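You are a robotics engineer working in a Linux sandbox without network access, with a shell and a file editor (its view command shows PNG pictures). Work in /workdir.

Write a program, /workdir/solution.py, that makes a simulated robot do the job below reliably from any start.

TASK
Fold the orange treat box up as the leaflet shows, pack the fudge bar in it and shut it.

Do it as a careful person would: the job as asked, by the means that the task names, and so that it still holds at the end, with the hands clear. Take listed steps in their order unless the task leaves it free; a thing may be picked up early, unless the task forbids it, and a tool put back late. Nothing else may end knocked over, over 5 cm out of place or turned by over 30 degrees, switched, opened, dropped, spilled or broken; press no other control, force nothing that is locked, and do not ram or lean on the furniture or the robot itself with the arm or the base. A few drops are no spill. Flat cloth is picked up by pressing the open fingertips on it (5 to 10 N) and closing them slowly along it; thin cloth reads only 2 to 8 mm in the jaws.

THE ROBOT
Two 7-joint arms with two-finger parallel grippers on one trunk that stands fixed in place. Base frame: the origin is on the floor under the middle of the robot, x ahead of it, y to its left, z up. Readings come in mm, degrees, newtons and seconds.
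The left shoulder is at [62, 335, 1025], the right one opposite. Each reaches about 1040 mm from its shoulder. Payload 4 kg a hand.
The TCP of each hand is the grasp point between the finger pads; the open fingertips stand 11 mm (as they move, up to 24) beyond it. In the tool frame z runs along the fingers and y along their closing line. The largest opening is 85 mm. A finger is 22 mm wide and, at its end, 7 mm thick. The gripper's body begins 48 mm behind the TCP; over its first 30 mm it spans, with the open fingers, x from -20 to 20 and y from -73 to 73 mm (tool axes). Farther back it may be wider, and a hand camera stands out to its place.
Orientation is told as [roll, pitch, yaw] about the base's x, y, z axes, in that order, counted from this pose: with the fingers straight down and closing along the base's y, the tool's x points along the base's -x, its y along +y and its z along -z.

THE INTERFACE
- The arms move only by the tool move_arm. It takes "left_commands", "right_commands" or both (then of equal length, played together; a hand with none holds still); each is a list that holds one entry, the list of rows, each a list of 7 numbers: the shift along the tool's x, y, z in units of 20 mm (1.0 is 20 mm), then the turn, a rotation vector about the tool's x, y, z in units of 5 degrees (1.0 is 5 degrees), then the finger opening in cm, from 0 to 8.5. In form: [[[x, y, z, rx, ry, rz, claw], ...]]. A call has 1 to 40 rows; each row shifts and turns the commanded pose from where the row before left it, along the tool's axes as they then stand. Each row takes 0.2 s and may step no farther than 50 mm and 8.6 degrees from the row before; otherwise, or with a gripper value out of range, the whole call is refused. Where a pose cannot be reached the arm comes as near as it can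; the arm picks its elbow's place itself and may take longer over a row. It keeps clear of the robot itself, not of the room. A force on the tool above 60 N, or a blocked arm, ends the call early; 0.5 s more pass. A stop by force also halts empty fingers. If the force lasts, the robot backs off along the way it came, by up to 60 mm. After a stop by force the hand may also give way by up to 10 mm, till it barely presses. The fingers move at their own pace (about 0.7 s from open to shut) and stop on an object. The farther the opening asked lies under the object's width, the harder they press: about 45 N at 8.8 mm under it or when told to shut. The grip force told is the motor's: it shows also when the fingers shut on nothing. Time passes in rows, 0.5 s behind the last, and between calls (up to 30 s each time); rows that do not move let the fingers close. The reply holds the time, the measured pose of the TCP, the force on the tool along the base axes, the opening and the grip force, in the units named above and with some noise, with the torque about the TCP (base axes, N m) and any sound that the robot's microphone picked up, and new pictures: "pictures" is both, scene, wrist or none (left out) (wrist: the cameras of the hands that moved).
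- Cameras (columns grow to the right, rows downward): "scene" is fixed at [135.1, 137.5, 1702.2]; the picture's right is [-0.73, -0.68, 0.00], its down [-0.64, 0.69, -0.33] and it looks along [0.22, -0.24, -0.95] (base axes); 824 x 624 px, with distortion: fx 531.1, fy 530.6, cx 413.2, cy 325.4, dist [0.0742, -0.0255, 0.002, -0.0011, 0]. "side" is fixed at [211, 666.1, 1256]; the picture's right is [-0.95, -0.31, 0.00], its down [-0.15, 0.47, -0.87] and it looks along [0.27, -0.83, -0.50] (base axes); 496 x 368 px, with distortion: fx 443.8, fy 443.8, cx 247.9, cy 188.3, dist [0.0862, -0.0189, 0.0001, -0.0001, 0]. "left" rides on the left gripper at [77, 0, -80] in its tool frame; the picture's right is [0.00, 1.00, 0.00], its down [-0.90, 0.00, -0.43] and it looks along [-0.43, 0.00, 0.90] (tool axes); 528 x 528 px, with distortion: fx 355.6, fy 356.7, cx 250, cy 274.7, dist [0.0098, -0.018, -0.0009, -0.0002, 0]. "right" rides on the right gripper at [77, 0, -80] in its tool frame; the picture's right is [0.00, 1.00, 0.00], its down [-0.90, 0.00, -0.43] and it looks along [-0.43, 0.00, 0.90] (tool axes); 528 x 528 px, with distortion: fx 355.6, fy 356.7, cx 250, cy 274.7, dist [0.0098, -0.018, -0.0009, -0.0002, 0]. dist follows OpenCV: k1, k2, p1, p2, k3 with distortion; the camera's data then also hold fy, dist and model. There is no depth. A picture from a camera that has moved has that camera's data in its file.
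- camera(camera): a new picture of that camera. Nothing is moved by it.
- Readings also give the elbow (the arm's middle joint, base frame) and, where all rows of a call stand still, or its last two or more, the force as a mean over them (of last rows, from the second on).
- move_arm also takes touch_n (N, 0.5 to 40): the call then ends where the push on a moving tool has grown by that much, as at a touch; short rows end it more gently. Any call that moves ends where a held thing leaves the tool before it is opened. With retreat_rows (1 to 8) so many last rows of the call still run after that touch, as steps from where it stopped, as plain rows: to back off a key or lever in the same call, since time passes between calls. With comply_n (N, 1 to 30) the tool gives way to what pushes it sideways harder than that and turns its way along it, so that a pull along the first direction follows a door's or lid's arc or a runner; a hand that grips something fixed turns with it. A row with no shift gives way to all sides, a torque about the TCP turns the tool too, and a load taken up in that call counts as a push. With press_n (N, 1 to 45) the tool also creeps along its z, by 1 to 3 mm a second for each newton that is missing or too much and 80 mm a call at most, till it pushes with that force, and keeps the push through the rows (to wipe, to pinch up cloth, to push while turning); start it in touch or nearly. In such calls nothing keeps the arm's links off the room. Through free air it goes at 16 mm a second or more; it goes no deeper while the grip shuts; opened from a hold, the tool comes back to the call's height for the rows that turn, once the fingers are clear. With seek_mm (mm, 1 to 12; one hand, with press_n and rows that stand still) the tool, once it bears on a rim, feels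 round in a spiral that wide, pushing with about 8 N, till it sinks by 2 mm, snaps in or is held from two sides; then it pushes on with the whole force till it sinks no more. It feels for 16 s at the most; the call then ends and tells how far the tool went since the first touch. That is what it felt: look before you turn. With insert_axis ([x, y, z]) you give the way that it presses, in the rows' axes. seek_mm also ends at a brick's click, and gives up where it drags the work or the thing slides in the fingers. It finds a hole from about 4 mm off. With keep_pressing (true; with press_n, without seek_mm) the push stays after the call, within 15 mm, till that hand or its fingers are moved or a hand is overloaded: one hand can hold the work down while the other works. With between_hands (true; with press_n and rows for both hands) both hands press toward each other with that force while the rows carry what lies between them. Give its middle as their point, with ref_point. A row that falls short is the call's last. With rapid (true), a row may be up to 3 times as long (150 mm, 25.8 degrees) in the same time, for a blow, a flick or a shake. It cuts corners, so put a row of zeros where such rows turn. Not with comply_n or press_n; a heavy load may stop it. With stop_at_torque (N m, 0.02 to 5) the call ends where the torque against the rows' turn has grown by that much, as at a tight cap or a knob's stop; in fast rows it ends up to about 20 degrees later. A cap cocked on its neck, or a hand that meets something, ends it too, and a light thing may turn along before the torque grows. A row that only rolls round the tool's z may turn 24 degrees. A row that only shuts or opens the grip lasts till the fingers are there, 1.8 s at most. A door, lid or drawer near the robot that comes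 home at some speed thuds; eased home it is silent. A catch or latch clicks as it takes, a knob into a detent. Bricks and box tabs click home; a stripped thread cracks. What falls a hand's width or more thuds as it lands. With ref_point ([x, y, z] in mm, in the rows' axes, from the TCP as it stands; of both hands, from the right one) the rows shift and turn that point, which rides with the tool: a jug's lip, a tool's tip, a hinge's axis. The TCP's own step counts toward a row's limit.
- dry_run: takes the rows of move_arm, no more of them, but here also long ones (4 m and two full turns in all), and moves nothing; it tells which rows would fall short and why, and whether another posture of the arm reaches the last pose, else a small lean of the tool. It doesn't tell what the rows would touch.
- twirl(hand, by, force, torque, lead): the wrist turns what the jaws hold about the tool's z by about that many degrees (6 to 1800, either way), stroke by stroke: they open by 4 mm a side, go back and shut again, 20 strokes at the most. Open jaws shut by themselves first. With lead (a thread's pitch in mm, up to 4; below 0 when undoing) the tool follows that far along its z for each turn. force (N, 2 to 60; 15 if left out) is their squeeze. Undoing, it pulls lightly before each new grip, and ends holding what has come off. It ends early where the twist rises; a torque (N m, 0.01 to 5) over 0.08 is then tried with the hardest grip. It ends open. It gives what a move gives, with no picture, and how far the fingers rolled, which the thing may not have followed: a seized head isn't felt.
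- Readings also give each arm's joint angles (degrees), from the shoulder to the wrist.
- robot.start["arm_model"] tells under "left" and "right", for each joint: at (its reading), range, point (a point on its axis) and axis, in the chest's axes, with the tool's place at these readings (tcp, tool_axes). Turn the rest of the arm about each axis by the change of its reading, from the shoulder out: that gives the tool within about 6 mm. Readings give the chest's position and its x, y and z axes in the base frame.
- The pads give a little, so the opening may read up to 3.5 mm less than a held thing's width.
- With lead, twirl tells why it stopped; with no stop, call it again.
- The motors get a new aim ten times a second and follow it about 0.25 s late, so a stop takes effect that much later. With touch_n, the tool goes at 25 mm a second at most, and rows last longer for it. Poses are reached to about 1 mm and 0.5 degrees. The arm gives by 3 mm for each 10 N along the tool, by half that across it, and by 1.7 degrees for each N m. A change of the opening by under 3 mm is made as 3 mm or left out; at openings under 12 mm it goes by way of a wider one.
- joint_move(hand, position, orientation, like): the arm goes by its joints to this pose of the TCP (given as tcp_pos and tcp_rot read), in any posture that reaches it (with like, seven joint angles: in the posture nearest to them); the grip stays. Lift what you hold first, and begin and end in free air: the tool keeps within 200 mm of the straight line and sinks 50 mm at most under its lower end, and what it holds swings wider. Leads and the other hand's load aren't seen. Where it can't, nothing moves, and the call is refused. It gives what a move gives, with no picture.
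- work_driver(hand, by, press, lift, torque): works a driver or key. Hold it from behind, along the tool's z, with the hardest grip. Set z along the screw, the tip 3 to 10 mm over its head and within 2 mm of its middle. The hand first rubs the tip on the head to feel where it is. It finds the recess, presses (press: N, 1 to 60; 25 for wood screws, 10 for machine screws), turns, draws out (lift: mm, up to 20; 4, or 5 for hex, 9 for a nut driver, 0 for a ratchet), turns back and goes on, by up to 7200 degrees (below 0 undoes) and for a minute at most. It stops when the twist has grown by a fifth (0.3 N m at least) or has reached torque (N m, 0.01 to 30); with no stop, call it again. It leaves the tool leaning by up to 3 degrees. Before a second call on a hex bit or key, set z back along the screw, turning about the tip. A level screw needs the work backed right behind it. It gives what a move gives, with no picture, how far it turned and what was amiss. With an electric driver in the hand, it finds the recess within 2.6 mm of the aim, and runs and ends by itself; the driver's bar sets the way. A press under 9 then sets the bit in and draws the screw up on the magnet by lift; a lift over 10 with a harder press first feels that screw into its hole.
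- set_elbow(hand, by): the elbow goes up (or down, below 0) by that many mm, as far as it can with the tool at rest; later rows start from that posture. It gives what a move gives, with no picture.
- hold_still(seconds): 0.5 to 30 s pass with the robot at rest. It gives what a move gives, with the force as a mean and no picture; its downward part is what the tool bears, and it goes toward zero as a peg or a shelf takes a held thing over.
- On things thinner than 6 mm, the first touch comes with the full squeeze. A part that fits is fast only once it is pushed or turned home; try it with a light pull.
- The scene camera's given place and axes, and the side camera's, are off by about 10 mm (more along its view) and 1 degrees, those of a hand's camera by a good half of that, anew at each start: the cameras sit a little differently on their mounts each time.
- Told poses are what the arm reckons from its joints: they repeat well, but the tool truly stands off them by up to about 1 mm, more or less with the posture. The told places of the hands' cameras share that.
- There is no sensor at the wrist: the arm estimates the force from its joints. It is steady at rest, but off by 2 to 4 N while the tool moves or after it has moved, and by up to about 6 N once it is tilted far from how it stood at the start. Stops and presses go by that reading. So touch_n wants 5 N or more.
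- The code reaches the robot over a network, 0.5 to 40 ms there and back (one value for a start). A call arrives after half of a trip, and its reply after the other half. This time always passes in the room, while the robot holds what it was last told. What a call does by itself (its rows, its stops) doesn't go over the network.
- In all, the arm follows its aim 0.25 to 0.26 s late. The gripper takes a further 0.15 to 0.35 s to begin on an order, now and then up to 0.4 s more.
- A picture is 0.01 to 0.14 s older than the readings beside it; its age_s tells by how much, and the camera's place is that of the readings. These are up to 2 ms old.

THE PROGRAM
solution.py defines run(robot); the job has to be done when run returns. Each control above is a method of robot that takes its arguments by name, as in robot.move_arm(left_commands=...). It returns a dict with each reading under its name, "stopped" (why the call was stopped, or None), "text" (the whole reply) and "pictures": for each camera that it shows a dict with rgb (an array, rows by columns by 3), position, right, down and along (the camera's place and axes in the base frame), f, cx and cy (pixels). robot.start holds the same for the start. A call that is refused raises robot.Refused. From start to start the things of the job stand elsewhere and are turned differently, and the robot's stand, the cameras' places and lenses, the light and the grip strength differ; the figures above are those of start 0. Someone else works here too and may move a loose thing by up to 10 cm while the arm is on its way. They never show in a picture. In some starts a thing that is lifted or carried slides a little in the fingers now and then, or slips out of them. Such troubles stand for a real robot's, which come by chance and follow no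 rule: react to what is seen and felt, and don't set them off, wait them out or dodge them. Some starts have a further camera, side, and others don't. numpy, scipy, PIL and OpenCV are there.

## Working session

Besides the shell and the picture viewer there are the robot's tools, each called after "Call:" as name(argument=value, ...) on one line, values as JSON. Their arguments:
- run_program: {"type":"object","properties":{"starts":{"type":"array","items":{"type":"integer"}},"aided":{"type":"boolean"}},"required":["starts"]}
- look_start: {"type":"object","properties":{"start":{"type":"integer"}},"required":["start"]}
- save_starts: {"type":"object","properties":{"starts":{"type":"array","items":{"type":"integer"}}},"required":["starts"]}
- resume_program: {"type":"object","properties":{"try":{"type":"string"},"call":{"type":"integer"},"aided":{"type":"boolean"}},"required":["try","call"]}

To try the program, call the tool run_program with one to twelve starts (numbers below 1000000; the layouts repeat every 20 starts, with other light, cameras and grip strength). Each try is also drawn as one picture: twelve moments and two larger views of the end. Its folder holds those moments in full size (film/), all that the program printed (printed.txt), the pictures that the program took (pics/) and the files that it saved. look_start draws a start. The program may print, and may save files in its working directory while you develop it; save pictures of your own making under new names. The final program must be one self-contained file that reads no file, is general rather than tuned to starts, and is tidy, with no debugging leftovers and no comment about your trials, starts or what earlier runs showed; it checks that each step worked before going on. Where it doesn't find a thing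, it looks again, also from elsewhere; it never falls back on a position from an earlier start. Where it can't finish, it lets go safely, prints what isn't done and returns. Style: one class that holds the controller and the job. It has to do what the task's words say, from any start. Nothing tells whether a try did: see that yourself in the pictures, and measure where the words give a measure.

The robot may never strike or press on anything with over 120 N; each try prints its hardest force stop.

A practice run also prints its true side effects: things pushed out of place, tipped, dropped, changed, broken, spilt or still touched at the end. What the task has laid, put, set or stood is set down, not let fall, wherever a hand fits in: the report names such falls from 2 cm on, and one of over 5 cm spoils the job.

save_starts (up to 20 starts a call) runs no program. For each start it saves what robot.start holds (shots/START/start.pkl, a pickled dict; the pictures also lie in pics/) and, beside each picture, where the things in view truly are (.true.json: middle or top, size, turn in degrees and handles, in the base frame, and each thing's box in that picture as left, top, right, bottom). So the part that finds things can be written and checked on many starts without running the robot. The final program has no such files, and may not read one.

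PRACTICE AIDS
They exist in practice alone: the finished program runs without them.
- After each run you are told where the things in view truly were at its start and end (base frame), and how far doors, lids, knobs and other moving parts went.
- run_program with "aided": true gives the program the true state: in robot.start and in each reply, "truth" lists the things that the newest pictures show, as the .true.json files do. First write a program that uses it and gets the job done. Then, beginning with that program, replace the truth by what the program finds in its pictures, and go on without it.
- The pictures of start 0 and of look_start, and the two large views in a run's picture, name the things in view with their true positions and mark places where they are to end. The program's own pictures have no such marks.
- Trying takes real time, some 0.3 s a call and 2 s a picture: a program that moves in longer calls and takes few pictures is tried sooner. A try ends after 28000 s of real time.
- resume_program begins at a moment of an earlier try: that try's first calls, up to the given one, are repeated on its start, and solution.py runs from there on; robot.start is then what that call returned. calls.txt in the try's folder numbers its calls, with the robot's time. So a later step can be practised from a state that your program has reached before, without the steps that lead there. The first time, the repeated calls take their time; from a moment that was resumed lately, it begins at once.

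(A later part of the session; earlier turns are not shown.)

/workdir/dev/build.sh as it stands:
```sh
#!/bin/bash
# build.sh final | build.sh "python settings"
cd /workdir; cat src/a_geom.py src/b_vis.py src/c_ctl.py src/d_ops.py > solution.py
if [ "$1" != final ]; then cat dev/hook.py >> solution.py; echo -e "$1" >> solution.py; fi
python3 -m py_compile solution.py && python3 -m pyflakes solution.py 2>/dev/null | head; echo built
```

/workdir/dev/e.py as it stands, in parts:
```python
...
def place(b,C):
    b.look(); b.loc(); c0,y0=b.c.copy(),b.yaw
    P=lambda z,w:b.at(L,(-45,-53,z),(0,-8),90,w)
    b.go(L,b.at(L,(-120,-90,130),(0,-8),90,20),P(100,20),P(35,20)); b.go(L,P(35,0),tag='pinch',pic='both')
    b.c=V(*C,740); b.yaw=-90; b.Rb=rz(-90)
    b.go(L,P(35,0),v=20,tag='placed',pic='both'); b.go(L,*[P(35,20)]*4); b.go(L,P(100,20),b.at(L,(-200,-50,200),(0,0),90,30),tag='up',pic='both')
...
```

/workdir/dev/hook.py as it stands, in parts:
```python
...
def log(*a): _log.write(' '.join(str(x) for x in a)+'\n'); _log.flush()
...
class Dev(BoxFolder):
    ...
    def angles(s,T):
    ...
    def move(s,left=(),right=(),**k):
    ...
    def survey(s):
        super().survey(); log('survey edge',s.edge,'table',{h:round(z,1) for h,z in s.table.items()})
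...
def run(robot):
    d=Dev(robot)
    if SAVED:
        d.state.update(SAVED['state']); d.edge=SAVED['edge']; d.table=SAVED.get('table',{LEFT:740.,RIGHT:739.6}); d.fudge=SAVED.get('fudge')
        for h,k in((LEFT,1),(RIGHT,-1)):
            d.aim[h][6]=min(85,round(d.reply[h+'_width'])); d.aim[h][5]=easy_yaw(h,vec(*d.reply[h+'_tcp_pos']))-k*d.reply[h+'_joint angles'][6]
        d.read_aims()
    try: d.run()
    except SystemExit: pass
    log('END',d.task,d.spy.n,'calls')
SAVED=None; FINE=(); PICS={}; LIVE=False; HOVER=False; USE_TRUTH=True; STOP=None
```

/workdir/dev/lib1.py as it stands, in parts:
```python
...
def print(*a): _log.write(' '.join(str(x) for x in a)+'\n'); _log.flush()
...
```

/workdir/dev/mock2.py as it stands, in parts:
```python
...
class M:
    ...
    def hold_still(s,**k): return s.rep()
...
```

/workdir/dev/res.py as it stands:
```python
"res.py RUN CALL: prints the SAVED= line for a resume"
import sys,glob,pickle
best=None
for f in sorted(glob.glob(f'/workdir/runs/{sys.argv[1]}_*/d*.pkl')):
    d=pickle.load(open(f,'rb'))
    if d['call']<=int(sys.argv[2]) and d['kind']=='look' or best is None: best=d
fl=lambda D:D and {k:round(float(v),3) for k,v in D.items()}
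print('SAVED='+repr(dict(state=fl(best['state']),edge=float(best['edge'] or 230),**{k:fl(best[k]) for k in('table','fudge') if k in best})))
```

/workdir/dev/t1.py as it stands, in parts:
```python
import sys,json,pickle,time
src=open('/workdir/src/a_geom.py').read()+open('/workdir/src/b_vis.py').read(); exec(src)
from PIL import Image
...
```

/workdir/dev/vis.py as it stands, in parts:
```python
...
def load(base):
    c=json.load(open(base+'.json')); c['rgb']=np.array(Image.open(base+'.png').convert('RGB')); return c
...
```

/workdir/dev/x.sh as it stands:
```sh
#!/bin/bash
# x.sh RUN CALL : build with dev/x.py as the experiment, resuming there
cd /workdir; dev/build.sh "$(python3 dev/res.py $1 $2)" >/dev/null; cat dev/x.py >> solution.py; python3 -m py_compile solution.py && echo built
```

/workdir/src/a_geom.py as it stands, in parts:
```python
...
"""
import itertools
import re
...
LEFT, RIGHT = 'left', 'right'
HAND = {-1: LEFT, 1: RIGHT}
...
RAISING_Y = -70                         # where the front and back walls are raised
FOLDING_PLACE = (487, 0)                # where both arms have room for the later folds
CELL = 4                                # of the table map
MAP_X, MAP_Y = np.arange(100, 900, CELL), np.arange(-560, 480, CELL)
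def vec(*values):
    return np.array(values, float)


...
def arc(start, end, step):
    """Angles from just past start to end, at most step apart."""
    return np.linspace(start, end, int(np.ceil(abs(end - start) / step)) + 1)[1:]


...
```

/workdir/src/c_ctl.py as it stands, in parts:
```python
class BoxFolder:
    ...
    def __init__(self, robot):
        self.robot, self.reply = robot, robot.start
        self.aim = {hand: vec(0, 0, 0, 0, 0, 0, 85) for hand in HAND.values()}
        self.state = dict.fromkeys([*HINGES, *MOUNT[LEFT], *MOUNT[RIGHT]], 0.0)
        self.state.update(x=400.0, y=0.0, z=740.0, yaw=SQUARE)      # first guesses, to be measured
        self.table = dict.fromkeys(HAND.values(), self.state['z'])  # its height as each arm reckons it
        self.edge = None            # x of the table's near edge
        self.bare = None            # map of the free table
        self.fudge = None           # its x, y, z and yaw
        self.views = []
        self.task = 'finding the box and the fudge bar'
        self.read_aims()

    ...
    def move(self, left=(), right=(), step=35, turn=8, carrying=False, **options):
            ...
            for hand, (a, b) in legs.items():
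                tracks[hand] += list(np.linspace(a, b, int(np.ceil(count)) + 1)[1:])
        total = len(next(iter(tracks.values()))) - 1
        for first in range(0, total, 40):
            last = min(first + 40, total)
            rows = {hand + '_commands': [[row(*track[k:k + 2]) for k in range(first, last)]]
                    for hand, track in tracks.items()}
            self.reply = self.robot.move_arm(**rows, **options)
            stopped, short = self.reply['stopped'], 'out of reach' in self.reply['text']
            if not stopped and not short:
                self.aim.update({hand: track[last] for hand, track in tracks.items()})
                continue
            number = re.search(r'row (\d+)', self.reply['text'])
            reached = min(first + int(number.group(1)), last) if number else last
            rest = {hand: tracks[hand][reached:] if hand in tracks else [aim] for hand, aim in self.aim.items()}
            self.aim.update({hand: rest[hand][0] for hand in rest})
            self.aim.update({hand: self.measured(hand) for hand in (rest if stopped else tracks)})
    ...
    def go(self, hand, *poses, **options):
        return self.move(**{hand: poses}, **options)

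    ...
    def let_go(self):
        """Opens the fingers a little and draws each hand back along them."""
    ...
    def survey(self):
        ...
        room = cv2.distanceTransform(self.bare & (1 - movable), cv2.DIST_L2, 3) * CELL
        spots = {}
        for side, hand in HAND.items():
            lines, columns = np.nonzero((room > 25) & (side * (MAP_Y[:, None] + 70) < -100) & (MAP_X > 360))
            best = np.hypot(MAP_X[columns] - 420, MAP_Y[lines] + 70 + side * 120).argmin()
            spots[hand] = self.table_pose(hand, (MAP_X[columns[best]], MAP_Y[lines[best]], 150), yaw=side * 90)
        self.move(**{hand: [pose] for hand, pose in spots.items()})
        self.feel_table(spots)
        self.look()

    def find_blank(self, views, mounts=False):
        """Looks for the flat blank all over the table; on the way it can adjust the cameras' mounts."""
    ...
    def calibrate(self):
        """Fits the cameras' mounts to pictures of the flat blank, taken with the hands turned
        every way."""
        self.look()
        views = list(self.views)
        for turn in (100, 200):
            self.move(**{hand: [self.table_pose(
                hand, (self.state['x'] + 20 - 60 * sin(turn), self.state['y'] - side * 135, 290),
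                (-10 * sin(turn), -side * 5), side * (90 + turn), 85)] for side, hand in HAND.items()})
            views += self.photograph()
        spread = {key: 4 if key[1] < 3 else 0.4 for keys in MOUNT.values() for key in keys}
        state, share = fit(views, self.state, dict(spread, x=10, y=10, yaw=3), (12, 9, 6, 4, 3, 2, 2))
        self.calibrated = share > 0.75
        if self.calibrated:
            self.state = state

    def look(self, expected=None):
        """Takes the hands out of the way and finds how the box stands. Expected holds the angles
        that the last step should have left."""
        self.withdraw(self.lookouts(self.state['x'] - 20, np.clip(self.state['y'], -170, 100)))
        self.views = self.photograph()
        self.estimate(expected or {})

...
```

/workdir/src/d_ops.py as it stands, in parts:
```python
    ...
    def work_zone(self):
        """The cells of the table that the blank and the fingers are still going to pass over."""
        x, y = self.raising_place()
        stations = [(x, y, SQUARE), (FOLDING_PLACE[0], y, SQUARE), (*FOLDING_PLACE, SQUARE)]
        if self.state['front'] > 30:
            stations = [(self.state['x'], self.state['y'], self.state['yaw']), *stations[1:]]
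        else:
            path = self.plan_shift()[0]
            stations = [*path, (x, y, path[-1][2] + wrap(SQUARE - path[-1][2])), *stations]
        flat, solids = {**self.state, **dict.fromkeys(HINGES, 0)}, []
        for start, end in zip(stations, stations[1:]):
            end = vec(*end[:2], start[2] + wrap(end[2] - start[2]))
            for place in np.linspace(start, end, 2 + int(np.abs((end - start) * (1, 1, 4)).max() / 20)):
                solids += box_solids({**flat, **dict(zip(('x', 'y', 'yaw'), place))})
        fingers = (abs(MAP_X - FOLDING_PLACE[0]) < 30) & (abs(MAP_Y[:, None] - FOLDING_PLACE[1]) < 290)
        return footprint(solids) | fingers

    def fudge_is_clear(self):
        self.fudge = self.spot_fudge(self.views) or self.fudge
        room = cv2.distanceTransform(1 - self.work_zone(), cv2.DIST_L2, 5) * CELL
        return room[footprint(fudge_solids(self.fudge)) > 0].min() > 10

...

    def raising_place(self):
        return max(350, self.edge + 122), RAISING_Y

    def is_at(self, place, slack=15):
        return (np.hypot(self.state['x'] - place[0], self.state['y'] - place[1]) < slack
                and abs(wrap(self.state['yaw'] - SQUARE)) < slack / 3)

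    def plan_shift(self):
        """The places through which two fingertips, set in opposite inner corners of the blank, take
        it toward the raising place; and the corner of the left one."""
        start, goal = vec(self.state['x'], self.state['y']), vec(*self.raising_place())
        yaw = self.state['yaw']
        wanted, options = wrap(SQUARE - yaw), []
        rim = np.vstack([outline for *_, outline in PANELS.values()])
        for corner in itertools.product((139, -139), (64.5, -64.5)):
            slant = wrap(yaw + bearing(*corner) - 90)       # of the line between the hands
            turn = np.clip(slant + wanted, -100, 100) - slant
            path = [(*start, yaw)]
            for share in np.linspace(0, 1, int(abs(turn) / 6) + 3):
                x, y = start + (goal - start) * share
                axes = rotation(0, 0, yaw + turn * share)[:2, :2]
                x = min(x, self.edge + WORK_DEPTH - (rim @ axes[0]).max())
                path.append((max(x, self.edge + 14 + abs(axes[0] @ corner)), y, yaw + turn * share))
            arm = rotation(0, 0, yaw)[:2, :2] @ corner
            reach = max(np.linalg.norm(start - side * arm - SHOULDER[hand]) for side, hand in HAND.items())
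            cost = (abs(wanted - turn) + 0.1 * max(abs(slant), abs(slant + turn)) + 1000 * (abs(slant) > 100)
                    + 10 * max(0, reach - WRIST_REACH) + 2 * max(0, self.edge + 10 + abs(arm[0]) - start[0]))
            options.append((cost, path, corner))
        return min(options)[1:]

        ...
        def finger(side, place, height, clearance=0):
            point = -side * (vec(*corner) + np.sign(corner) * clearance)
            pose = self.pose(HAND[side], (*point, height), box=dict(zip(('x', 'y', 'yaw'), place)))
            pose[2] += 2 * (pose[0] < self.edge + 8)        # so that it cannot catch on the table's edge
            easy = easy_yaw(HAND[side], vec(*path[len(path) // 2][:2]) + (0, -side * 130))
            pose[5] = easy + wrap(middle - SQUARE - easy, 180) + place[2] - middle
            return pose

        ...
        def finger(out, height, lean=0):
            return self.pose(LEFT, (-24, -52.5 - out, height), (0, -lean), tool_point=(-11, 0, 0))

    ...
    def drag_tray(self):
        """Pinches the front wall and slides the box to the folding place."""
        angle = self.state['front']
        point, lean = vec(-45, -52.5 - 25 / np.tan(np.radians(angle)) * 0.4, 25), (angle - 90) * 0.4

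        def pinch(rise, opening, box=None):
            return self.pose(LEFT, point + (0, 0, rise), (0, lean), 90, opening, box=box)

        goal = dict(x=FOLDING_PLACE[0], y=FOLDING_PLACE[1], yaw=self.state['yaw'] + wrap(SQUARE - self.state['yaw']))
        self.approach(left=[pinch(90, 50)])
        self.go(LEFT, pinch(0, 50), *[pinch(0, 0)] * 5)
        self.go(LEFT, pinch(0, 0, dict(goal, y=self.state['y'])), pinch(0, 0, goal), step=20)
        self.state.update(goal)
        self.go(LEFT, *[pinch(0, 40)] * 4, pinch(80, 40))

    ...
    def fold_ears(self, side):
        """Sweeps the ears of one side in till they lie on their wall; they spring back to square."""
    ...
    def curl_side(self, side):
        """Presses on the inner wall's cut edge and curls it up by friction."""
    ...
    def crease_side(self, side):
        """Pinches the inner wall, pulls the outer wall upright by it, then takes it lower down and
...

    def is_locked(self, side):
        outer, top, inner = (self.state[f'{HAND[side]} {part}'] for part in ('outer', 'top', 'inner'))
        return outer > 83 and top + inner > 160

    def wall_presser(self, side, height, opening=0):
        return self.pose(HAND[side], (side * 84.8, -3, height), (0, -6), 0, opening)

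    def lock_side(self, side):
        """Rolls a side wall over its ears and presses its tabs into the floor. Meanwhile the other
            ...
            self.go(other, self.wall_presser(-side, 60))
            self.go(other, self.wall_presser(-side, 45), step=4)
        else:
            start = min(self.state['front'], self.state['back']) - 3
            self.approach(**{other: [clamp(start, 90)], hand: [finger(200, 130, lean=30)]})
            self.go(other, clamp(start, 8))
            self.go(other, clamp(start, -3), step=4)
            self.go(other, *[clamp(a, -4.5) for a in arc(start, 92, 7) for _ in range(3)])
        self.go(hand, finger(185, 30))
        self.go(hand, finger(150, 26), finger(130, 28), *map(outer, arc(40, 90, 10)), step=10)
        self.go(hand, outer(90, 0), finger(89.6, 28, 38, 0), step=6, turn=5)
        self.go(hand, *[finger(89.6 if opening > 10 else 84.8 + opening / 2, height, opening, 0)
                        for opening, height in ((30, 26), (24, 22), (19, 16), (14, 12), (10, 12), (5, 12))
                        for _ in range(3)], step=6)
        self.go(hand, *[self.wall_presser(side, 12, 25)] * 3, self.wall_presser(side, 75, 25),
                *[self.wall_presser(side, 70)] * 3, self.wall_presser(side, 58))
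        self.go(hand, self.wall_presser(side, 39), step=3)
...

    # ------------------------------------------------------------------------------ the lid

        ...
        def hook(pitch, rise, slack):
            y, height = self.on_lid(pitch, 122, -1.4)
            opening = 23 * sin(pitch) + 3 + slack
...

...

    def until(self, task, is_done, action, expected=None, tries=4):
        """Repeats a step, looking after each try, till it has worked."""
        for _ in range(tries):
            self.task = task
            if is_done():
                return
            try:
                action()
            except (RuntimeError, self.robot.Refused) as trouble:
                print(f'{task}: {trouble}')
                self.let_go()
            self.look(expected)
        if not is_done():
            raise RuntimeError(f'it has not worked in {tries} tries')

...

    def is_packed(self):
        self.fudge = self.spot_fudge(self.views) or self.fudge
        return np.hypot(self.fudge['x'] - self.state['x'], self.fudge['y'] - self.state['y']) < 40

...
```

```bash
cd /workdir
python3 - <<'EOF'
import re
p='/workdir/src/d_ops.py'; s=open(p).read()
a=s.index("    def is_locked(self, side):"); b=s.index("    def wall_presser")
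s=s[:a]+'''    def is_rolled(self, side):
        outer, top, inner = (self.state[f'{HAND[side]} {part}'] for part in ('outer', 'top', 'inner'))
        return outer > 80 and top + inner > 155

    def is_locked(self, side):
        return side in self.clicked and self.is_rolled(side)

'''+s[b:]
a=s.index("        self.go(hand, finger(185, 30))"); b=s.index("    # ------------------------------------------------------------------------------ the lid")
s=s[:a]+'''        if self.is_rolled(side):
            self.go(hand, finger(96, 90, lean=0), finger(96, 60, lean=0))
            self.go(hand, finger(92, 28, lean=0), step=8)
        else:
            self.clicked.discard(side)
            self.go(hand, finger(185, 30))
            self.go(hand, finger(150, 26), finger(130, 28), *map(outer, arc(40, 90, 10)), step=10)
            self.go(hand, outer(90, 0), finger(89.6, 28, lean=0), step=6, turn=5)
        clicks = self.clicks
        self.go(hand, *[finger(89.6, height, opening, 0) for opening, height in ((30, 26), (24, 24), (19, 22), (14, 22))
                        for _ in range(3)], *[self.wall_presser(side, 22, 7)] * 6)
        self.go(hand, self.wall_presser(side, 1, 7), step=2)
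        self.go(hand, self.wall_presser(side, 8, 7), *[self.wall_presser(side, 8, 25)] * 4,
                self.wall_presser(side, 75, 25), *[self.wall_presser(side, 70)] * 3, self.wall_presser(side, 58))
        self.go(hand, self.wall_presser(side, 39), step=3)
        if self.clicks == clicks:
            self.go(hand, self.wall_presser(side, 31), step=2)
        if self.clicks > clicks:
            self.clicked.add(side)
        self.move(**{h: [np.r_[aim[:2], aim[2] + rise, aim[3:]] for rise in (25, 90)] for h, aim in self.aim.items()})

'''+s[b:]
a=s.index("    def until(self"); b=s.index("    def is_packed")
s=s[:a]+'''    def attempt(self, task, action, expected=None):
        """Does a step once and looks at what has come of it."""
        self.task = task
        self.tries[task] += 1
        if self.tries[task] > TRIES:
            raise RuntimeError(f'it has not worked in {TRIES} tries')
        try:
            action()
        except (RuntimeError, self.robot.Refused) as trouble:
            print(f'While {task}: {trouble}.')
            self.let_go()
        self.look(expected)

    def make_ready(self):
        """Sees to it that the fudge bar is out of the way and the box stands at its place."""
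        while self.place is not None:
            if not self.fudge_is_clear():
                self.attempt('setting the fudge bar aside', self.park_fudge)
            elif self.is_at(self.place):
                return
            elif self.state['front'] < 35:
                self.attempt('turning the blank', self.shift_blank)
            else:
                self.attempt('sliding the box', self.drag_tray)

    def until(self, task, is_done, action, expected=None):
        """Repeats a step till it has worked."""
        while not is_done():
            self.make_ready()
            self.attempt(task, action, expected)

    def fold(self, task, action, angles):
        """A step that has worked when some hinges stand at the first of two angles at least; the
        second is the one to be expected."""
        self.until(task, lambda: all(self.state[hinge] >= angle[0] for hinge, angle in angles.items()), action,
                   {hinge: angle[1] for hinge, angle in angles.items()})

    def work(self):
        self.survey()
        self.place = max(350, self.edge + 122), RAISING_Y
        self.until('gauging the cameras', lambda: self.calibrated, self.calibrate)
        self.fold('creasing the back wall', self.break_back_crease, {'back': (7, 16)})
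        self.fold('creasing the front wall', self.break_front_crease, {'front': (7, 15)})
        self.fold('raising the front wall', self.raise_front, {'front': (55, 69)})
        self.fold('raising the back wall', self.raise_back, {'back': (52, 65)})
        self.place = FOLDING_PLACE
        for side in (1, -1):
            self.fold(f'folding the {HAND[side]} ears in', lambda: self.fold_ears(side),
                      {f'{HAND[side]} {end} ear': (65, 86) for end in ('front', 'back')})
        for side in (1, -1):
            name = HAND[side]
            self.fold(f'curling the {name} wall', lambda: self.curl_side(side), {name + ' inner': (12, 45)})
            self.until(f'creasing the {name} wall', lambda: self.state[name + ' outer'] > 15,
                       lambda: self.crease_side(side), {name + ' outer': 30, name + ' top': 44, name + ' inner': 19})
        for side in (1, -1):
            self.until(f'locking the {HAND[side]} wall', lambda: self.is_locked(side), lambda: self.lock_side(side),
                       {'front': 88, 'back': 90, **{f'{HAND[side]} {part}': 90 for part in ('outer', 'top', 'inner')}})
        self.make_ready()
        self.place = None
        self.until('packing the fudge bar', self.is_packed, self.pack_fudge)
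        self.until('folding the wings in', self.wings_are_in, self.fold_wings, {'lid': 64, 'left wing': 88, 'right wing': 88})
        self.fold('creasing the tuck flap', self.crease_tuck, {'tuck': (10, 23)})
        self.until('shutting the lid', self.is_shut, self.shut_lid, {'lid': 91, 'tuck': 92})

'''+s[b:]
s=s.replace('''    def raising_place(self):
        return max(350, self.edge + 122), RAISING_Y

''','')
s=s.replace("vec(*self.raising_place())","vec(*self.place)").replace("it toward the raising place;","it toward its place;")
s=s.replace("        x, y = self.raising_place()\n","        x, y = self.place\n")
s=s.replace("goal = dict(x=FOLDING_PLACE[0], y=FOLDING_PLACE[1], yaw","goal = dict(x=self.place[0], y=self.place[1], yaw")
s=s.replace("if self.state['front'] > 30:\n            stations","if self.state['front'] >= 35:\n            stations")
open(p,'w').write(s)
p='/workdir/src/c_ctl.py'; s=open(p).read()
s=s.replace("""        self.views = []
""","""        self.place = None           # where the box is to stand for the next steps
        self.views = []
        self.calibrated = False
        self.clicks = 0             # heard so far
        self.clicked = set()        # the sides whose tabs have clicked home
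        self.tries = collections.Counter()
""")
s=s.replace("""            stopped, short =""","""            self.clicks += self.reply['text'].count('click')
            stopped, short =""")
s=s.replace("""        self.look()
        views = list(self.views)
""","""        views = list(self.views)
""")
open(p,'w').write(s)
p='/workdir/src/a_geom.py'; s=open(p).read()
s=s.replace("import itertools","import collections\nimport itertools").replace("CELL = 4   ","TRIES = 5                               # at each step\nCELL = 4   ")
open(p,'w').write(s)
p='/workdir/dev/hook.py'; s=open(p).read()
s=s.replace("d.fudge=SAVED.get('fudge')","d.fudge=SAVED.get('fudge'); d.calibrated=True; d.clicked={k for k in HAND if d.is_rolled(k)}")
open(p,'w').write(s)
EOF
grep -n "raising_place" src/*.py dev/*.py; dev/build.sh "LIVE=True; HOVER=True"
```

```text
built
```

Call:
run_program(starts=[0,2,3,5], aided=true)

```text
start 0: the program ran to its end; ended at 187 s after 105 calls; force stops 0; side effects: none; picture: runs/046_start0/film.png
truly, at the start (base frame, mm): orange treat box middle [315.0, -154.0, 741.0], turned -102.0 degrees; fudge bar middle [336.0, 173.0, 751.0], turned -146.0 degrees; orange treat box inside top [318.0, -155.0, 743.0], turned -102.0 degrees; orange treat box right lid wing middle [445.0, -279.0, 741.0], turned to 0.0 degrees (shut 90.0, open 0.0); orange treat box tuck flap middle [534.0, -202.0, 741.0], turned to -0.0 degrees (shut 90.0, open 0.0); orange treat box right back ear middle [366.0, -275.0, 741.0], turned to 0.0 degrees (shut 90.0, open 0.0); orange treat box lid middle [464.0, -187.0, 741.0], turned to -0.0 degrees (shut 90.0, open 0.0); box leaflet middle [751.0, -116.0, 873.0], turned -96.0 degrees; orange treat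 box left lid wing middle [485.0, -94.0, 741.0], turned to 0.0 degrees (shut 90.0, open 0.0); orange treat box left back ear middle [411.0, -65.0, 741.0], turned to 0.0 degrees (shut 90.0, open 0.0); orange treat box right inner wall middle [279.0, -319.0, 741.0], turned to 0.0 degrees (shut 90.0, open 0.0); orange treat box right wall top middle [285.0, -292.0, 741.0], turned to 0.0 degrees (shut 90.0, open 0.0); orange treat box back wall middle [390.0, -171.0, 741.0], turned to -0.0 degrees (shut 90.0, open 0.0); orange treat box left inner wall middle [350.0, 10.0, 741.0], turned to 0.0 degrees (shut 90.0, open 0.0); orange treat box right outer wall middle [291.0, -265.0, 741.0], turned to -0.0 degrees (shut 90.0, open 0.0); orange treat box left wall top middle [344.0, -17.0, 741.0], turned to 0.0 degrees (shut 90.0, open 0.0)
truly, at the end (base frame, mm): orange treat box middle [334.0, -70.0, 742.0], turned -90.0 degrees; fudge bar middle [365.0, 295.0, 751.0], turned -180.0 degrees; orange treat box inside top [338.0, -70.0, 743.0], turned -90.0 degrees; orange treat box left wall top middle [334.0, 71.0, 742.0], turned to 0.0 degrees (shut 90.0, open 0.0); orange treat box right wall top middle [334.0, -211.0, 742.0], turned to 0.0 degrees (shut 90.0, open 0.0); orange treat box left outer wall middle [334.0, 43.0, 742.0], turned to -0.0 degrees (shut 90.0, open 0.0); orange treat box right outer wall middle [334.0, -183.0, 742.0], turned to -0.0 degrees (shut 90.0, open 0.0); orange treat box left inner wall middle [334.0, 98.0, 742.0], turned to 0.0 degrees (shut 90.0, open 0.0); orange treat box right inner wall middle [334.0, -238.0, 742.0], turned to 0.0 degrees (shut 90.0, open 0.0); orange treat box left front ear middle [258.0, 38.0, 742.0], turned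 to 0.1 degrees (shut 90.0, open 0.0); orange treat box right front ear middle [259.0, -178.0, 742.0], turned to 0.0 degrees (shut 90.0, open 0.0); orange treat box left back ear middle [410.0, 38.0, 742.0], turned to 0.0 degrees (shut 90.0, open 0.0); orange treat box right back ear middle [410.0, -177.0, 742.0], turned to 0.0 degrees (shut 90.0, open 0.0); orange treat box front wall middle [257.0, -70.0, 742.0], turned to -0.0 degrees (shut 90.0, open 0.0); orange treat box back wall middle [411.0, -70.0, 742.0], turned to -0.0 degrees (shut 90.0, open 0.0); orange treat box left lid wing middle [488.0, 25.0, 742.0], turned to 0.0 degrees (shut 90.0, open 0.0)
truly, parts that move: orange treat box right lid wing turns from 90 (shut) to 0 (open) degrees: 0 at the start, 0 to 0 on the way, 0 at the end; orange treat box tuck flap turns from 90 (shut) to 0 (open) degrees: -0 at the start, -0 to -0 on the way, -0 at the end; orange treat box right back ear turns from 90 (shut) to 0 (open) degrees: 0 at the start, 0 to 0 on the way, 0 at the end; orange treat box lid turns from 90 (shut) to 0 (open) degrees: -0 at the start, -0 to -0 on the way, -0 at the end; orange treat box left lid wing turns from 90 (shut) to 0 (open) degrees: 0 at the start, 0 to 0 on the way, 0 at the end; orange treat box left back ear turns from 90 (shut) to 0 (open) degrees: 0 at the start, 0 to 0 on the way, 0 at the end; orange treat box right inner wall turns from 90 (shut) to 0 (open) degrees: 0 at the start, 0 to 0 on the way, 0 at the end; orange treat box right wall top turns from 90 (shut) to 0 (open) degrees: 0 at the start, 0 to 0 on the way, 0 at the end
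Not done: turning the blank and what follows it (it has not worked in 5 tries).

start 2: the program ran to its end; ended at 924 s after 369 calls; force stops 0; side effects: none; picture: runs/046_start2/film.png
truly, at the start (base frame, mm): orange treat box middle [418.0, -176.0, 741.0], turned -68.0 degrees; fudge bar middle [420.0, 129.0, 751.0], turned -156.0 degrees; orange treat box inside top [422.0, -175.0, 743.0], turned -68.0 degrees; orange treat box right inner wall middle [482.0, -332.0, 741.0], turned to 0.0 degrees (shut 90.0, open 0.0); orange treat box right wall top middle [471.0, -307.0, 741.0], turned to 0.0 degrees (shut 90.0, open 0.0); orange treat box right front ear middle [389.0, -305.0, 741.0], turned to -0.0 degrees (shut 90.0, open 0.0); orange treat box right outer wall middle [461.0, -281.0, 741.0], turned to -0.0 degrees (shut 90.0, open 0.0); orange treat box right back ear middle [529.0, -247.0, 741.0], turned to 0.0 degrees (shut 90.0, open 0.0); orange treat box left lid wing middle [524.0, -31.0, 741.0], turned to 0.0 degrees (shut 90.0, open 0.0); orange treat box left back ear middle [447.0, -48.0, 741.0], turned to 0.0 degrees (shut 90.0, open 0.0); orange treat box front wall middle [347.0, -205.0, 741.0], turned to 0.0 degrees (shut 90.0, open 0.0); orange treat box tuck flap middle [626.0, -92.0, 741.0], turned to -0.0 degrees (shut 90.0, open 0.0); orange treat box lid middle [559.0, -119.0, 741.0], turned to -0.0 degrees (shut 90.0, open 0.0); orange treat box right lid wing middle [596.0, -206.0, 741.0], turned to 0.0 degrees (shut 90.0, open 0.0); orange treat box back wall middle [489.0, -147.0, 741.0], turned to -0.0 degrees (shut 90.0, open 0.0); orange treat box left inner wall middle [354.0, -21.0, 741.0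], turned to 0.0 degrees (shut 90.0, open 0.0)
truly, at the end (base frame, mm): orange treat box middle [492.0, 1.0, 741.0], turned -91.0 degrees; fudge bar middle [485.0, -1.0, 754.0], turned 89.0 degrees; orange treat box inside top [496.0, 0.0, 743.0], turned -91.0 degrees; orange treat box right wall top middle [491.0, -85.0, 791.0], turned to 88.9 degrees (shut 90.0, open 0.0); orange treat box left wall top middle [494.0, 86.0, 791.0], turned to 89.8 degrees (shut 90.0, open 0.0); orange treat box right lid wing middle [491.0, -77.0, 771.0], turned to 88.6 degrees (shut 90.0, open 0.0); orange treat box left lid wing middle [494.0, 78.0, 771.0], turned to 88.6 degrees (shut 90.0, open 0.0); orange treat box right outer wall middle [491.0, -88.0, 766.0], turned to 89.4 degrees (shut 90.0, open 0.0); orange treat box left outer wall middle [494.0, 89.0, 766.0], turned to 89.4 degrees (shut 90.0, open 0.0); orange treat box right inner wall middle [491.0, -81.0, 767.0], turned to 90.3 degrees (shut 90.0, open 0.0); orange treat box left front ear middle [464.0, 86.0, 765.0], turned to 89.4 degrees (shut 90.0, open 0.0); orange treat box left inner wall middle [494.0, 82.0, 767.0], turned to 89.4 degrees (shut 90.0, open 0.0); orange treat box right front ear middle [461.0, -84.0, 765.0], turned to 89.4 degrees (shut 90.0, open 0.0); orange treat box right back ear middle [521.0, -85.0, 764.0], turned to 89.4 degrees (shut 90.0, open 0.0); orange treat box left back ear middle [523.0, 85.0, 764.0], turned to 89.4 degrees (shut 90.0, open 0.0); orange treat box lid middle [493.0, 1.0, 788.0], turned to 91.5 degrees (shut 90.0, open 0.0)
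truly, parts that move: orange treat box right inner wall turns from 90 (shut) to 0 (open) degrees: 0 at the start, 0 to 108.7 on the way, 90.3 at the end; orange treat box right wall top turns from 90 (shut) to 0 (open) degrees: 0 at the start, -3.3 to 93.9 on the way, 88.9 at the end; orange treat box right front ear turns from 90 (shut) to 0 (open) degrees: -0 at the start, -5.6 to 172 on the way, 89.4 at the end; orange treat box right outer wall turns from 90 (shut) to 0 (open) degrees: -0 at the start, -0 to 90.9 on the way, 89.4 at the end; orange treat box right back ear turns from 90 (shut) to 0 (open) degrees: 0 at the start, -1 to 163.2 on the way, 89.4 at the end; orange treat box left lid wing turns from 90 (shut) to 0 (open) degrees: 0 at the start, 0 to 95.3 on the way, 88.6 at the end; orange treat box left back ear turns from 90 (shut) to 0 (open) degrees: 0 at the start, -1.3 to 161.1 on the way, 89.4 at the end; orange treat box front wall turns from 90 (shut) to 0 (open) degrees: 0 at the start, 0 to 138 on the way, 89.3 at the end
The box is folded, packed and shut.

start 3: the program ran to its end; ended at 199 s after 103 calls; force stops 0; side effects: none; picture: runs/046_start3/film.png
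truly, at the start (base frame, mm): orange treat box middle [341.0, -127.0, 741.0], turned -80.0 degrees; fudge bar middle [342.0, 154.0, 751.0], turned 25.0 degrees; orange treat box inside top [345.0, -126.0, 743.0], turned -80.0 degrees; orange treat box left lid wing middle [476.0, -7.0, 741.0], turned to 0.0 degrees (shut 90.0, open 0.0); orange treat box left back ear middle [397.0, -8.0, 741.0], turned to 0.0 degrees (shut 90.0, open 0.0); orange treat box left inner wall middle [312.0, 39.0, 741.0], turned to 0.0 degrees (shut 90.0, open 0.0); orange treat box right inner wall middle [370.0, -293.0, 741.0], turned to 0.0 degrees (shut 90.0, open 0.0); orange treat box tuck flap middle [562.0, -89.0, 741.0], turned to -0.0 degrees (shut 90.0, open 0.0); orange treat box right back ear middle [434.0, -220.0, 741.0], turned to 0.0 degrees (shut 90.0, open 0.0); orange treat box right wall top middle [365.0, -266.0, 741.0], turned to 0.0 degrees (shut 90.0, open 0.0); orange treat box left wall top middle [316.0, 12.0, 741.0], turned to 0.0 degrees (shut 90.0, open 0.0); orange treat box lid middle [491.0, -101.0, 741.0], turned to -0.0 degrees (shut 90.0, open 0.0); orange treat box right outer wall middle [360.0, -238.0, 741.0], turned to -0.0 degrees (shut 90.0, open 0.0); orange treat box left outer wall middle [321.0, -15.0, 741.0], turned to -0.0 degrees (shut 90.0, open 0.0); orange treat box right lid wing middle [508.0, -194.0, 741.0], turned to 0.0 degrees (shut 90.0, open 0.0); orange treat box back wall middle [417.0, -114.0, 741.0], turned to -0.0 degrees (shut 90.0, open 0.0)
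truly, at the end (base frame, mm): orange treat box middle [326.0, -70.0, 742.0], turned -90.0 degrees; fudge bar middle [357.0, 276.0, 751.0], turned 0.0 degrees; orange treat box inside top [330.0, -70.0, 743.0], turned -90.0 degrees; orange treat box right wall top middle [326.0, -211.0, 742.0], turned to 0.0 degrees (shut 90.0, open 0.0); orange treat box left wall top middle [326.0, 71.0, 742.0], turned to 0.0 degrees (shut 90.0, open 0.0); orange treat box right outer wall middle [326.0, -183.0, 742.0], turned to -0.0 degrees (shut 90.0, open 0.0); orange treat box left outer wall middle [326.0, 43.0, 742.0], turned to -0.0 degrees (shut 90.0, open 0.0); orange treat box right inner wall middle [325.0, -238.0, 742.0], turned to 0.0 degrees (shut 90.0, open 0.0); orange treat box left inner wall middle [326.0, 98.0, 742.0], turned to 0.0 degrees (shut 90.0, open 0.0); orange treat box right front ear middle [250.0, -178.0, 742.0], turned to 0.1 degrees (shut 90.0, open 0.0); orange treat box left front ear middle [250.0, 38.0, 742.0], turned to 0.0 degrees (shut 90.0, open 0.0); orange treat box right back ear middle [401.0, -178.0, 742.0], turned to 0.0 degrees (shut 90.0, open 0.0); orange treat box left back ear middle [402.0, 37.0, 742.0], turned to 0.0 degrees (shut 90.0, open 0.0); orange treat box front wall middle [249.0, -70.0, 742.0], turned to 0.0 degrees (shut 90.0, open 0.0); orange treat box back wall middle [403.0, -70.0, 742.0], turned to -0.0 degrees (shut 90.0, open 0.0); orange treat box right lid wing middle [479.0, -165.0, 742.0], turned to 0.0 degrees (shut 90.0, open 0.0)
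truly, parts that move: orange treat box left lid wing turns from 90 (shut) to 0 (open) degrees: 0 at the start, 0 to 0 on the way, 0 at the end; orange treat box left back ear turns from 90 (shut) to 0 (open) degrees: 0 at the start, 0 to 0 on the way, 0 at the end; orange treat box left inner wall turns from 90 (shut) to 0 (open) degrees: 0 at the start, 0 to 0 on the way, 0 at the end; orange treat box right inner wall turns from 90 (shut) to 0 (open) degrees: 0 at the start, 0 to 0 on the way, 0 at the end; orange treat box tuck flap turns from 90 (shut) to 0 (open) degrees: -0 at the start, -0 to -0 on the way, -0 at the end; orange treat box right back ear turns from 90 (shut) to 0 (open) degrees: 0 at the start, 0 to 0 on the way, 0 at the end; orange treat box right wall top turns from 90 (shut) to 0 (open) degrees: 0 at the start, 0 to 0 on the way, 0 at the end; orange treat box left wall top turns from 90 (shut) to 0 (open) degrees: 0 at the start, 0 to 0 on the way, 0 at the end
While turning the blank: a pose is out of reach.
While turning the blank: a pose is out of reach.
Not done: turning the blank and what follows it (it has not worked in 5 tries).

start 5: the program ran to its end; ended at 197 s after 111 calls; force stops 0; side effects: none; picture: runs/046_start5/film.png
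truly, at the start (base frame, mm): orange treat box middle [442.0, -63.0, 741.0], turned 150.0 degrees; fudge bar middle [441.0, 186.0, 751.0], turned -56.0 degrees; orange treat box inside top [440.0, -66.0, 743.0], turned 150.0 degrees; orange treat box left lid wing middle [449.0, -243.0, 741.0], turned to 0.0 degrees (shut 90.0, open 0.0); orange treat box left back ear middle [498.0, -182.0, 741.0], turned to 0.0 degrees (shut 90.0, open 0.0); orange treat box right front ear middle [386.0, 56.0, 741.0], turned to -0.0 degrees (shut 90.0, open 0.0); orange treat box lid middle [367.0, -196.0, 741.0], turned to -0.0 degrees (shut 90.0, open 0.0); orange treat box left wall top middle [565.0, -133.0, 741.0], turned to 0.0 degrees (shut 90.0, open 0.0); orange treat box left outer wall middle [541.0, -119.0, 741.0], turned to -0.0 degrees (shut 90.0, open 0.0); orange treat box back wall middle [404.0, -130.0, 741.0], turned to -0.0 degrees (shut 90.0, open 0.0); orange treat box left inner wall middle [589.0, -146.0, 741.0], turned to 0.0 degrees (shut 90.0, open 0.0); orange treat box front wall middle [480.0, 4.0, 741.0], turned to 0.0 degrees (shut 90.0, open 0.0); orange treat box tuck flap middle [331.0, -258.0, 741.0], turned to -0.0 degrees (shut 90.0, open 0.0); orange pumpkin t-shirt middle [545.0, 510.0, 742.0], its own corners (two of the hem, then the upper outer ends) [[332.0, 650.0, 742.0], [348.0, 349.0, 742.0], [658.0, 285.0, 743.0], [634.0, 745.0, 743.0]], the middle of its top edge [725.0, 520.0, 742.0], 100% lying open; orange treat box left front ear middle [573.0, -50.0, 741.0], turned to -0.0 degrees (shut 90.0, open 0.0); orange treat box right outer wall middle [344.0, -7.0, 741.0], turned to -0.0 degrees (shut 90.0, open 0.0)
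truly, at the end (base frame, mm): orange treat box middle [442.0, -63.0, 741.0], turned 150.0 degrees; fudge bar middle [444.0, 189.0, 751.0], turned -54.0 degrees; orange treat box inside top [440.0, -66.0, 743.0], turned 150.0 degrees; orange treat box right front ear middle [386.0, 56.0, 741.0], turned to -0.0 degrees (shut 90.0, open 0.0); orange treat box left lid wing middle [449.0, -243.0, 741.0], turned to 0.0 degrees (shut 90.0, open 0.0); orange treat box lid middle [367.0, -196.0, 741.0], turned to -0.0 degrees (shut 90.0, open 0.0); orange treat box back wall middle [404.0, -130.0, 741.0], turned to -0.0 degrees (shut 90.0, open 0.0); orange treat box left back ear middle [498.0, -182.0, 741.0], turned to 0.0 degrees (shut 90.0, open 0.0); orange treat box front wall middle [480.0, 4.0, 741.0], turned to 0.0 degrees (shut 90.0, open 0.0); orange treat box right outer wall middle [344.0, -7.0, 741.0], turned to -0.0 degrees (shut 90.0, open 0.0); orange treat box tuck flap middle [331.0, -258.0, 741.0], turned to -0.0 degrees (shut 90.0, open 0.0); orange treat box right wall top middle [320.0, 7.0, 741.0], turned to -0.0 degrees (shut 90.0, open 0.0); orange treat box right inner wall middle [296.0, 20.0, 741.0], turned to -0.0 degrees (shut 90.0, open 0.0); orange treat box left outer wall middle [541.0, -119.0, 741.0], turned to -0.0 degrees (shut 90.0, open 0.0); orange treat box right lid wing middle [284.0, -150.0, 741.0], turned to 0.0 degrees (shut 90.0, open 0.0); orange treat box left wall top middle [565.0, -133.0, 741.0], turned to 0.0 degrees (shut 90.0, open 0.0)
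truly, parts that move: orange treat box left lid wing turns from 90 (shut) to 0 (open) degrees: 0 at the start, 0 to 0 on the way, 0 at the end; orange treat box left back ear turns from 90 (shut) to 0 (open) degrees: 0 at the start, 0 to 0 on the way, 0 at the end; orange treat box right front ear turns from 90 (shut) to 0 (open) degrees: -0 at the start, -0 to -0 on the way, -0 at the end; orange treat box lid turns from 90 (shut) to 0 (open) degrees: -0 at the start, -0 to -0 on the way, -0 at the end; orange treat box left wall top turns from 90 (shut) to 0 (open) degrees: 0 at the start, 0 to 0 on the way, 0 at the end; orange treat box left outer wall turns from 90 (shut) to 0 (open) degrees: -0 at the start, -0 to -0 on the way, -0 at the end; orange treat box back wall turns from 90 (shut) to 0 (open) degrees: -0 at the start, -0 to -0 on the way, -0 at the end; orange treat box left inner wall turns from 90 (shut) to 0 (open) degrees: 0 at the start, 0 to 0 on the way, 0 at the end
While setting the fudge bar aside: the fudge bar is not in the fingers.
While setting the fudge bar aside: the fudge bar is not in the fingers.
While setting the fudge bar aside: the fudge bar is not in the fingers.
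While setting the fudge bar aside: the fudge bar is not in the fingers.
While setting the fudge bar aside: the fudge bar is not in the fingers.
Not done: setting the fudge bar aside and what follows it (it has not worked in 5 tries).
```

```bash
cd /workdir; for k in 0 3 5; do dev/L "^[^.]" 046_start$k 170 | head -14; done; dev/L "^(LOOK|calib|survey)" 046_start2 150 | cut -c1-75 | tr '\n' ';' | sed 's/LOOK //g; s/TRUE //g' | cut -c1-2500
```

```text
/workdir/runs/046_start0
 fudge true [336.0, 173.0, 751.0] -146.0 t 0 est-true [-3. -1. 0.]
LOOK 20 t36 [finding the box and the fudge bar] TRUE 315 -154 -102 t0 ERR [-4.5 -2.1 -0.1] q0.00
survey edge 190.0 table {'left': (739.6), 'right': (739.6)}
 fudge true [336.0, 173.0, 751.0] -146.0 t 0 est-true [-4.7 6. 0.3]
 fudge true [336.0, 173.0, 751.0] -146.0 t 0 est-true [-6. 1. 1.]
 fudge true [336.0, 173.0, 751.0] -146.0 t 0 est-true [-6. 1. 1.]
LOOK 40 t65 [setting the fudge bar aside] TRUE 315 -154 -102 t0 ERR [0. 0. 0.] q0.00
 fudge true [365.0, 295.0, 751.0] -180.0 t 0 est-true [-3.7 3.3 -4. ]
LOOK 53 t89 [turning the blank] TRUE 334 -70 -90 t0 ERR [-0.2 0. 0. ] q0.00
 fudge true [365.0, 295.0, 751.0] -180.0 t 0 est-true [-3.7 4. -1. ]
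LOOK 66 t113 [turning the blank] TRUE 334 -70 -90 t0 ERR [-0.2 -0.2 0. ] q0.00
 fudge true [365.0, 295.0, 751.0] -180.0 t 0 est-true [-4.3 4. -1.3]
LOOK 79 t138 [turning the blank] TRUE 334 -70 -90 t0 ERR [-0.2 0. 0. ] q0.00
/workdir/runs/046_start3
 fudge true [342.0, 154.0, 751.0] 25.0 t 0 est-true [-8. 3. 0.3]
LOOK 20 t43 [finding the box and the fudge bar] TRUE 341 -127 -80 t0 ERR [-9.6 4. -0.1] q0.00
survey edge 182.0 table {'left': (739.8), 'right': (740.0)}
 fudge true [342.0, 154.0, 751.0] 25.0 t 0 est-true [-10. 1. 1.]
 fudge true [342.0, 154.0, 751.0] 25.0 t 0 est-true [-0.3 8. 0.3]
 fudge true [342.0, 154.0, 751.0] 25.0 t 0 est-true [0. 8. 1.]
LOOK 40 t72 [setting the fudge bar aside] TRUE 341 -127 -80 t0 ERR [-9.6 4. -0.1] q0.00
 fudge true [357.0, 276.0, 751.0] 0.0 t 0 est-true [-7.7 0. 0. ]
LOOK 53 t101 [turning the blank] TRUE 326 -70 -90 t0 ERR [-9.7 3.8 0. ] q0.00
 fudge true [357.0, 276.0, 751.0] 0.0 t 0 est-true [-9.7 1. -0.3]
LOOK 66 t124 [turning the blank] TRUE 326 -70 -90 t0 ERR [-9.6 3.8 0. ] q0.00
 fudge true [357.0, 276.0, 751.0] 0.0 t 0 est-true [-9.7 4.7 0. ]
LOOK 79 t146 [turning the blank] TRUE 326 -70 -90 t0 ERR [-9.7 3.5 -0.2] q0.00
/workdir/runs/046_start5
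 fudge true [441.0, 186.0, 751.0] -56.0 t 0 est-true [-2. 6. 0.]
LOOK 20 t46 [finding the box and the fudge bar] TRUE 442 -63 150 t0 ERR [0.5 5.3 0.5] q0.00
survey edge 194.0 table {'left': (740.1), 'right': (739.8)}
 fudge true [441.0, 186.0, 751.0] -56.0 t 0 est-true [-2. 10. -3.]
 fudge true [441.0, 186.0, 751.0] -56.0 t 0 est-true [0.7 0. 0. ]
 fudge true [441.0, 186.0, 751.0] -56.0 t 0 est-true [0. 0. 1.]
LOOK 39 t77 [setting the fudge bar aside] TRUE 442 -63 150 t0 ERR [0. 0. 0.] q0.00
 fudge true [442.0, 187.0, 751.0] -55.0 t 0 est-true [-4. 17. -5.]
 fudge true [442.0, 187.0, 751.0] -55.0 t 0 est-true [0. 0. 0.3]
 fudge true [442.0, 187.0, 751.0] -55.0 t 0 est-true [ 1. -0.3 0. ]
LOOK 57 t107 [setting the fudge bar aside] TRUE 442 -63 150 t0 ERR [0. 0. 0.] q0.00
 fudge true [442.0, 188.0, 751.0] -55.0 t 0 est-true [ 0. 12. -4.]
 fudge true [442.0, 188.0, 751.0] -55.0 t 0 est-true [ 2. -0.7 0. ]
/workdir/runs/046_start2;20 t36 [finding the box and the fudge bar] 418 -176 -68 t0 ERR [2;survey edge 194.0 table {'left': (739.6), 'right': (739.5)};40 t72 [setting the fudge bar aside] 418 -176 -68 t0 ERR [2.3 6.7;53 t96 [turning the blank] 337 -70 -90 t0 ERR [2.3 6.9 0.1] q0.00;calib True [ 2.1 0.7 14.7 -0.2 -0.2 -0.9] [ 8.6 3.8 -8.9 0.2 -0.5 -0.1];64 t126 [gauging the cameras] 337 -70 -90 t0 ERR [-0.5 0.6 0. ] q;79 t174 [creasing the back wall] 338 -70 -90 t0 B=17 q0.00;93 t219 [creasing the front wall] 338 -70 -90 t0 F=17 B=17 q0.00;107 t265 [raising the front wall] 338 -70 -90 t0 F=69 B=17 q0.00;122 t317 [raising the back wall] 338 -70 -90 t0 F=69 B=65 q0.00;142 t351 [setting the fudge bar aside] 338 -70 -90 t0 F=69 B=65 q;153 t380 [sliding the box] 487 0 -90 t0 F=69 B=57 q0.00;171 t421 [folding the right ears in] 488 -1 -89 t0 F=53 B=47 rfe=;189 t464 [folding the left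 ears in] 491 0 -90 t0 F=53 B=47 lfe=88;204 t501 [curling the right wall] 491 0 -90 t0 F=53 B=47 lfe=88 l;222 t549 [creasing the right wall] 491 0 -90 t0 F=53 B=47 lfe=88 ;237 t587 [curling the left wall] 491 -1 -90 t0 F=53 B=47 lfe=88 l;255 t636 [creasing the left wall] 491 -1 -90 t0 F=53 B=47 lfe=88 ;275 t688 [locking the right wall] 490 -0 -91 t0 F=90 B=89 lfe=88 ;294 t745 [locking the left wall] 490 0 -91 t0 F=90 B=90 lfe=89 lb;315 t787 [packing the fudge bar] 489 0 -91 t0 F=90 B=90 lfe=89 lb;336 t834 [folding the wings in] 491 -1 -91 t0 F=90 B=92 lid=63 lf;351 t876 [creasing the tuck flap] 492 0 -91 t0 F=91 B=92 lid=66 t;369 t924 [shutting the lid] 492 1 -91 t0 F=89 B=91 lid=92 tk=88 l;
```

```bash
cd /workdir && dev/L "fudge:" 046_start5 170 | head -8;  dev/L "fudge:" 046_start2 170 | head -12; dev/L "shift_blank.*reach" 046_start3 330 | head -3; python3 -c "
import json
for k in (0,1,2,3,5):
    T=json.load(open(f'shots/{k}/'+[f for f in __import__('os').listdir(f'shots/{k}') if 'scene' in f and 'true' in f][0])) if any('true' in f for f in __import__('os').listdir(f'shots/{k}')) else None
    print(k, T and [(t['name'],t.get('size')) for t in (T if isinstance(T,list) else T['things']) if 'fudge' in t['name']])
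"; ls shots/0 shots/0/pics
```

```text
/workdir/runs/046_start5
. 86 pick_fudge:17 L w45/1 | 
/workdir/runs/046_start2
. 31 pick_fudge:17 L w46/5 | 
. 32 pick_fudge:18 L w46/5 | 
. 33 park_fudge:20 L w46/5 | 
. 34 park_fudge:21 L w46/5 | 
. 133 pick_fudge:17 L w46/6 | 
. 134 pick_fudge:18 L w46/5 | 
. 135 park_fudge:20 L w46/6 | 
. 136 park_fudge:21 L w46/6 | 
. 305 pick_fudge:17 L w46/5 | 
. 306 pick_fudge:18 L w46/4 | 
. 307 pack_fudge:5 L w46/5 | 
/workdir/runs/046_start3
. 84 shift_blank:16 L R J[-19 64 -86 145 78 67 -123] | right hand out of reach, approached as far as the arm can: row 3 (row 3: joint 4 at its end (1 is at the shoulder); short by 10.0 mm and 0.0 degrees)
. 96 shift_blank:16 L R J[-19 64 -86 145 77 67 -122] | right hand out of reach, approached as far as the arm can: row 3 (row 3: joint 4 at its end (1 is at the shoulder); short by 10.0 mm and 0.0 degrees)
0 None
1 None
2 None
3 None
5 None
shots/0:
pics
start.pkl

shots/0/pics:
000_left.json
000_left.png
000_left.true.json
000_right.json
000_right.png
000_right.true.json
000_scene.json
000_scene.png
000_scene.true.json
000_side.json
000_side.png
000_side.true.json
```

```bash
cd /workdir && python3 -c "
import json
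for k in range(20):
    T=json.load(open(f'shots/{k}/pics/000_scene.true.json')); T=T if isinstance(T,list) else T[[x for x in T if isinstance(T[x],list)][0]]
    print(k,[(t['name'][:7],t.get('size'),t['centre'][:2]) for t in T if t['name'] in('fudge bar','box leaflet')])
"; grep -E "^\. (3[0-4]|8[5-7]) " runs/046_start5/log.txt | cut -c1-200; sed -n '28,34p' runs/046_start5/calls.txt | cut -c1-200
```

```text
0 [('fudge b', [100.0, 48.0, 22.0], [336.0, 173.0]), ('box lea', [420.0, 193.0, 265.0], [751.0, -116.0])]
1 [('fudge b', [100.0, 48.0, 22.0], [330.0, 290.0])]
2 [('fudge b', [100.0, 48.0, 22.0], [420.0, 129.0])]
3 [('fudge b', [100.0, 48.0, 22.0], [342.0, 154.0])]
4 [('fudge b', [100.0, 48.0, 22.0], [330.0, 88.0])]
5 [('fudge b', [100.0, 48.0, 22.0], [441.0, 186.0])]
6 [('fudge b', [100.0, 48.0, 22.0], [415.0, 212.0])]
7 [('fudge b', [100.0, 48.0, 22.0], [373.0, 108.0])]
8 [('fudge b', [100.0, 48.0, 22.0], [403.0, 123.0])]
9 [('fudge b', [100.0, 48.0, 22.0], [432.0, 211.0])]
10 [('fudge b', [100.0, 48.0, 22.0], [473.0, 133.0])]
11 [('fudge b', [100.0, 48.0, 22.0], [494.0, 157.0])]
12 [('fudge b', [100.0, 48.0, 22.0], [377.0, 115.0])]
13 [('fudge b', [100.0, 48.0, 22.0], [404.0, 180.0]), ('box lea', [420.0, 193.0, 265.0], [805.0, -103.0])]
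14 [('fudge b', [100.0, 48.0, 22.0], [509.0, 34.0])]
15 [('fudge b', [100.0, 48.0, 22.0], [626.0, 51.0])]
16 [('fudge b', [100.0, 48.0, 22.0], [494.0, 78.0])]
17 [('fudge b', [100.0, 48.0, 22.0], [362.0, 124.0])]
18 [('fudge b', [100.0, 48.0, 22.0], [429.0, 62.0])]
19 [('fudge b', [100.0, 48.0, 22.0], [450.0, 88.0])]
. 30 pick_fudge:15 L  | 
. 32 pick_fudge:17 L R  | 
. 32 pick_fudge:17 L  | 
. 33 pick_fudge:18 L  | 
. 34 let_go:9 L  | 
. 85 pick_fudge:15 L  | 
. 86 pick_fudge:17 L w45/1  | 
. 87 pick_fudge:18 L  | 
28 56.6 s camera
29 58.0 s move_arm
30 59.9 s move_arm
31 62.8 s move_arm
32 63.5 s move_arm
33 64.4 s move_arm
34 66.9 s move_arm
```

```bash
cd /workdir && cat > dev/x.py <<'EOF'
LIVE=True
def work(s):
    p=s.aim[LEFT].copy()
    def g(w,n=4):
        q=p.copy(); q[6]=w; s.go(LEFT,*[q]*n); log('grip',w,s.reply['left_width'],s.reply['left_grasp_force'])
    for w in (66,56,52,48,52,47,52,46,52,45,45,45,52,44.5,52,44,44,52,43.5,52,43,52,45,52,45): g(w)
    s.reply=s.robot.hold_still(seconds=1); log(s.reply['text'])
Dev.work=work
EOF
sed -i 's#runs/{sys.argv\[1\]}_\*/#runs/{sys.argv[1]}*/#' dev/res.py; dev/x.sh 046_start5 30
```

```text
built
```

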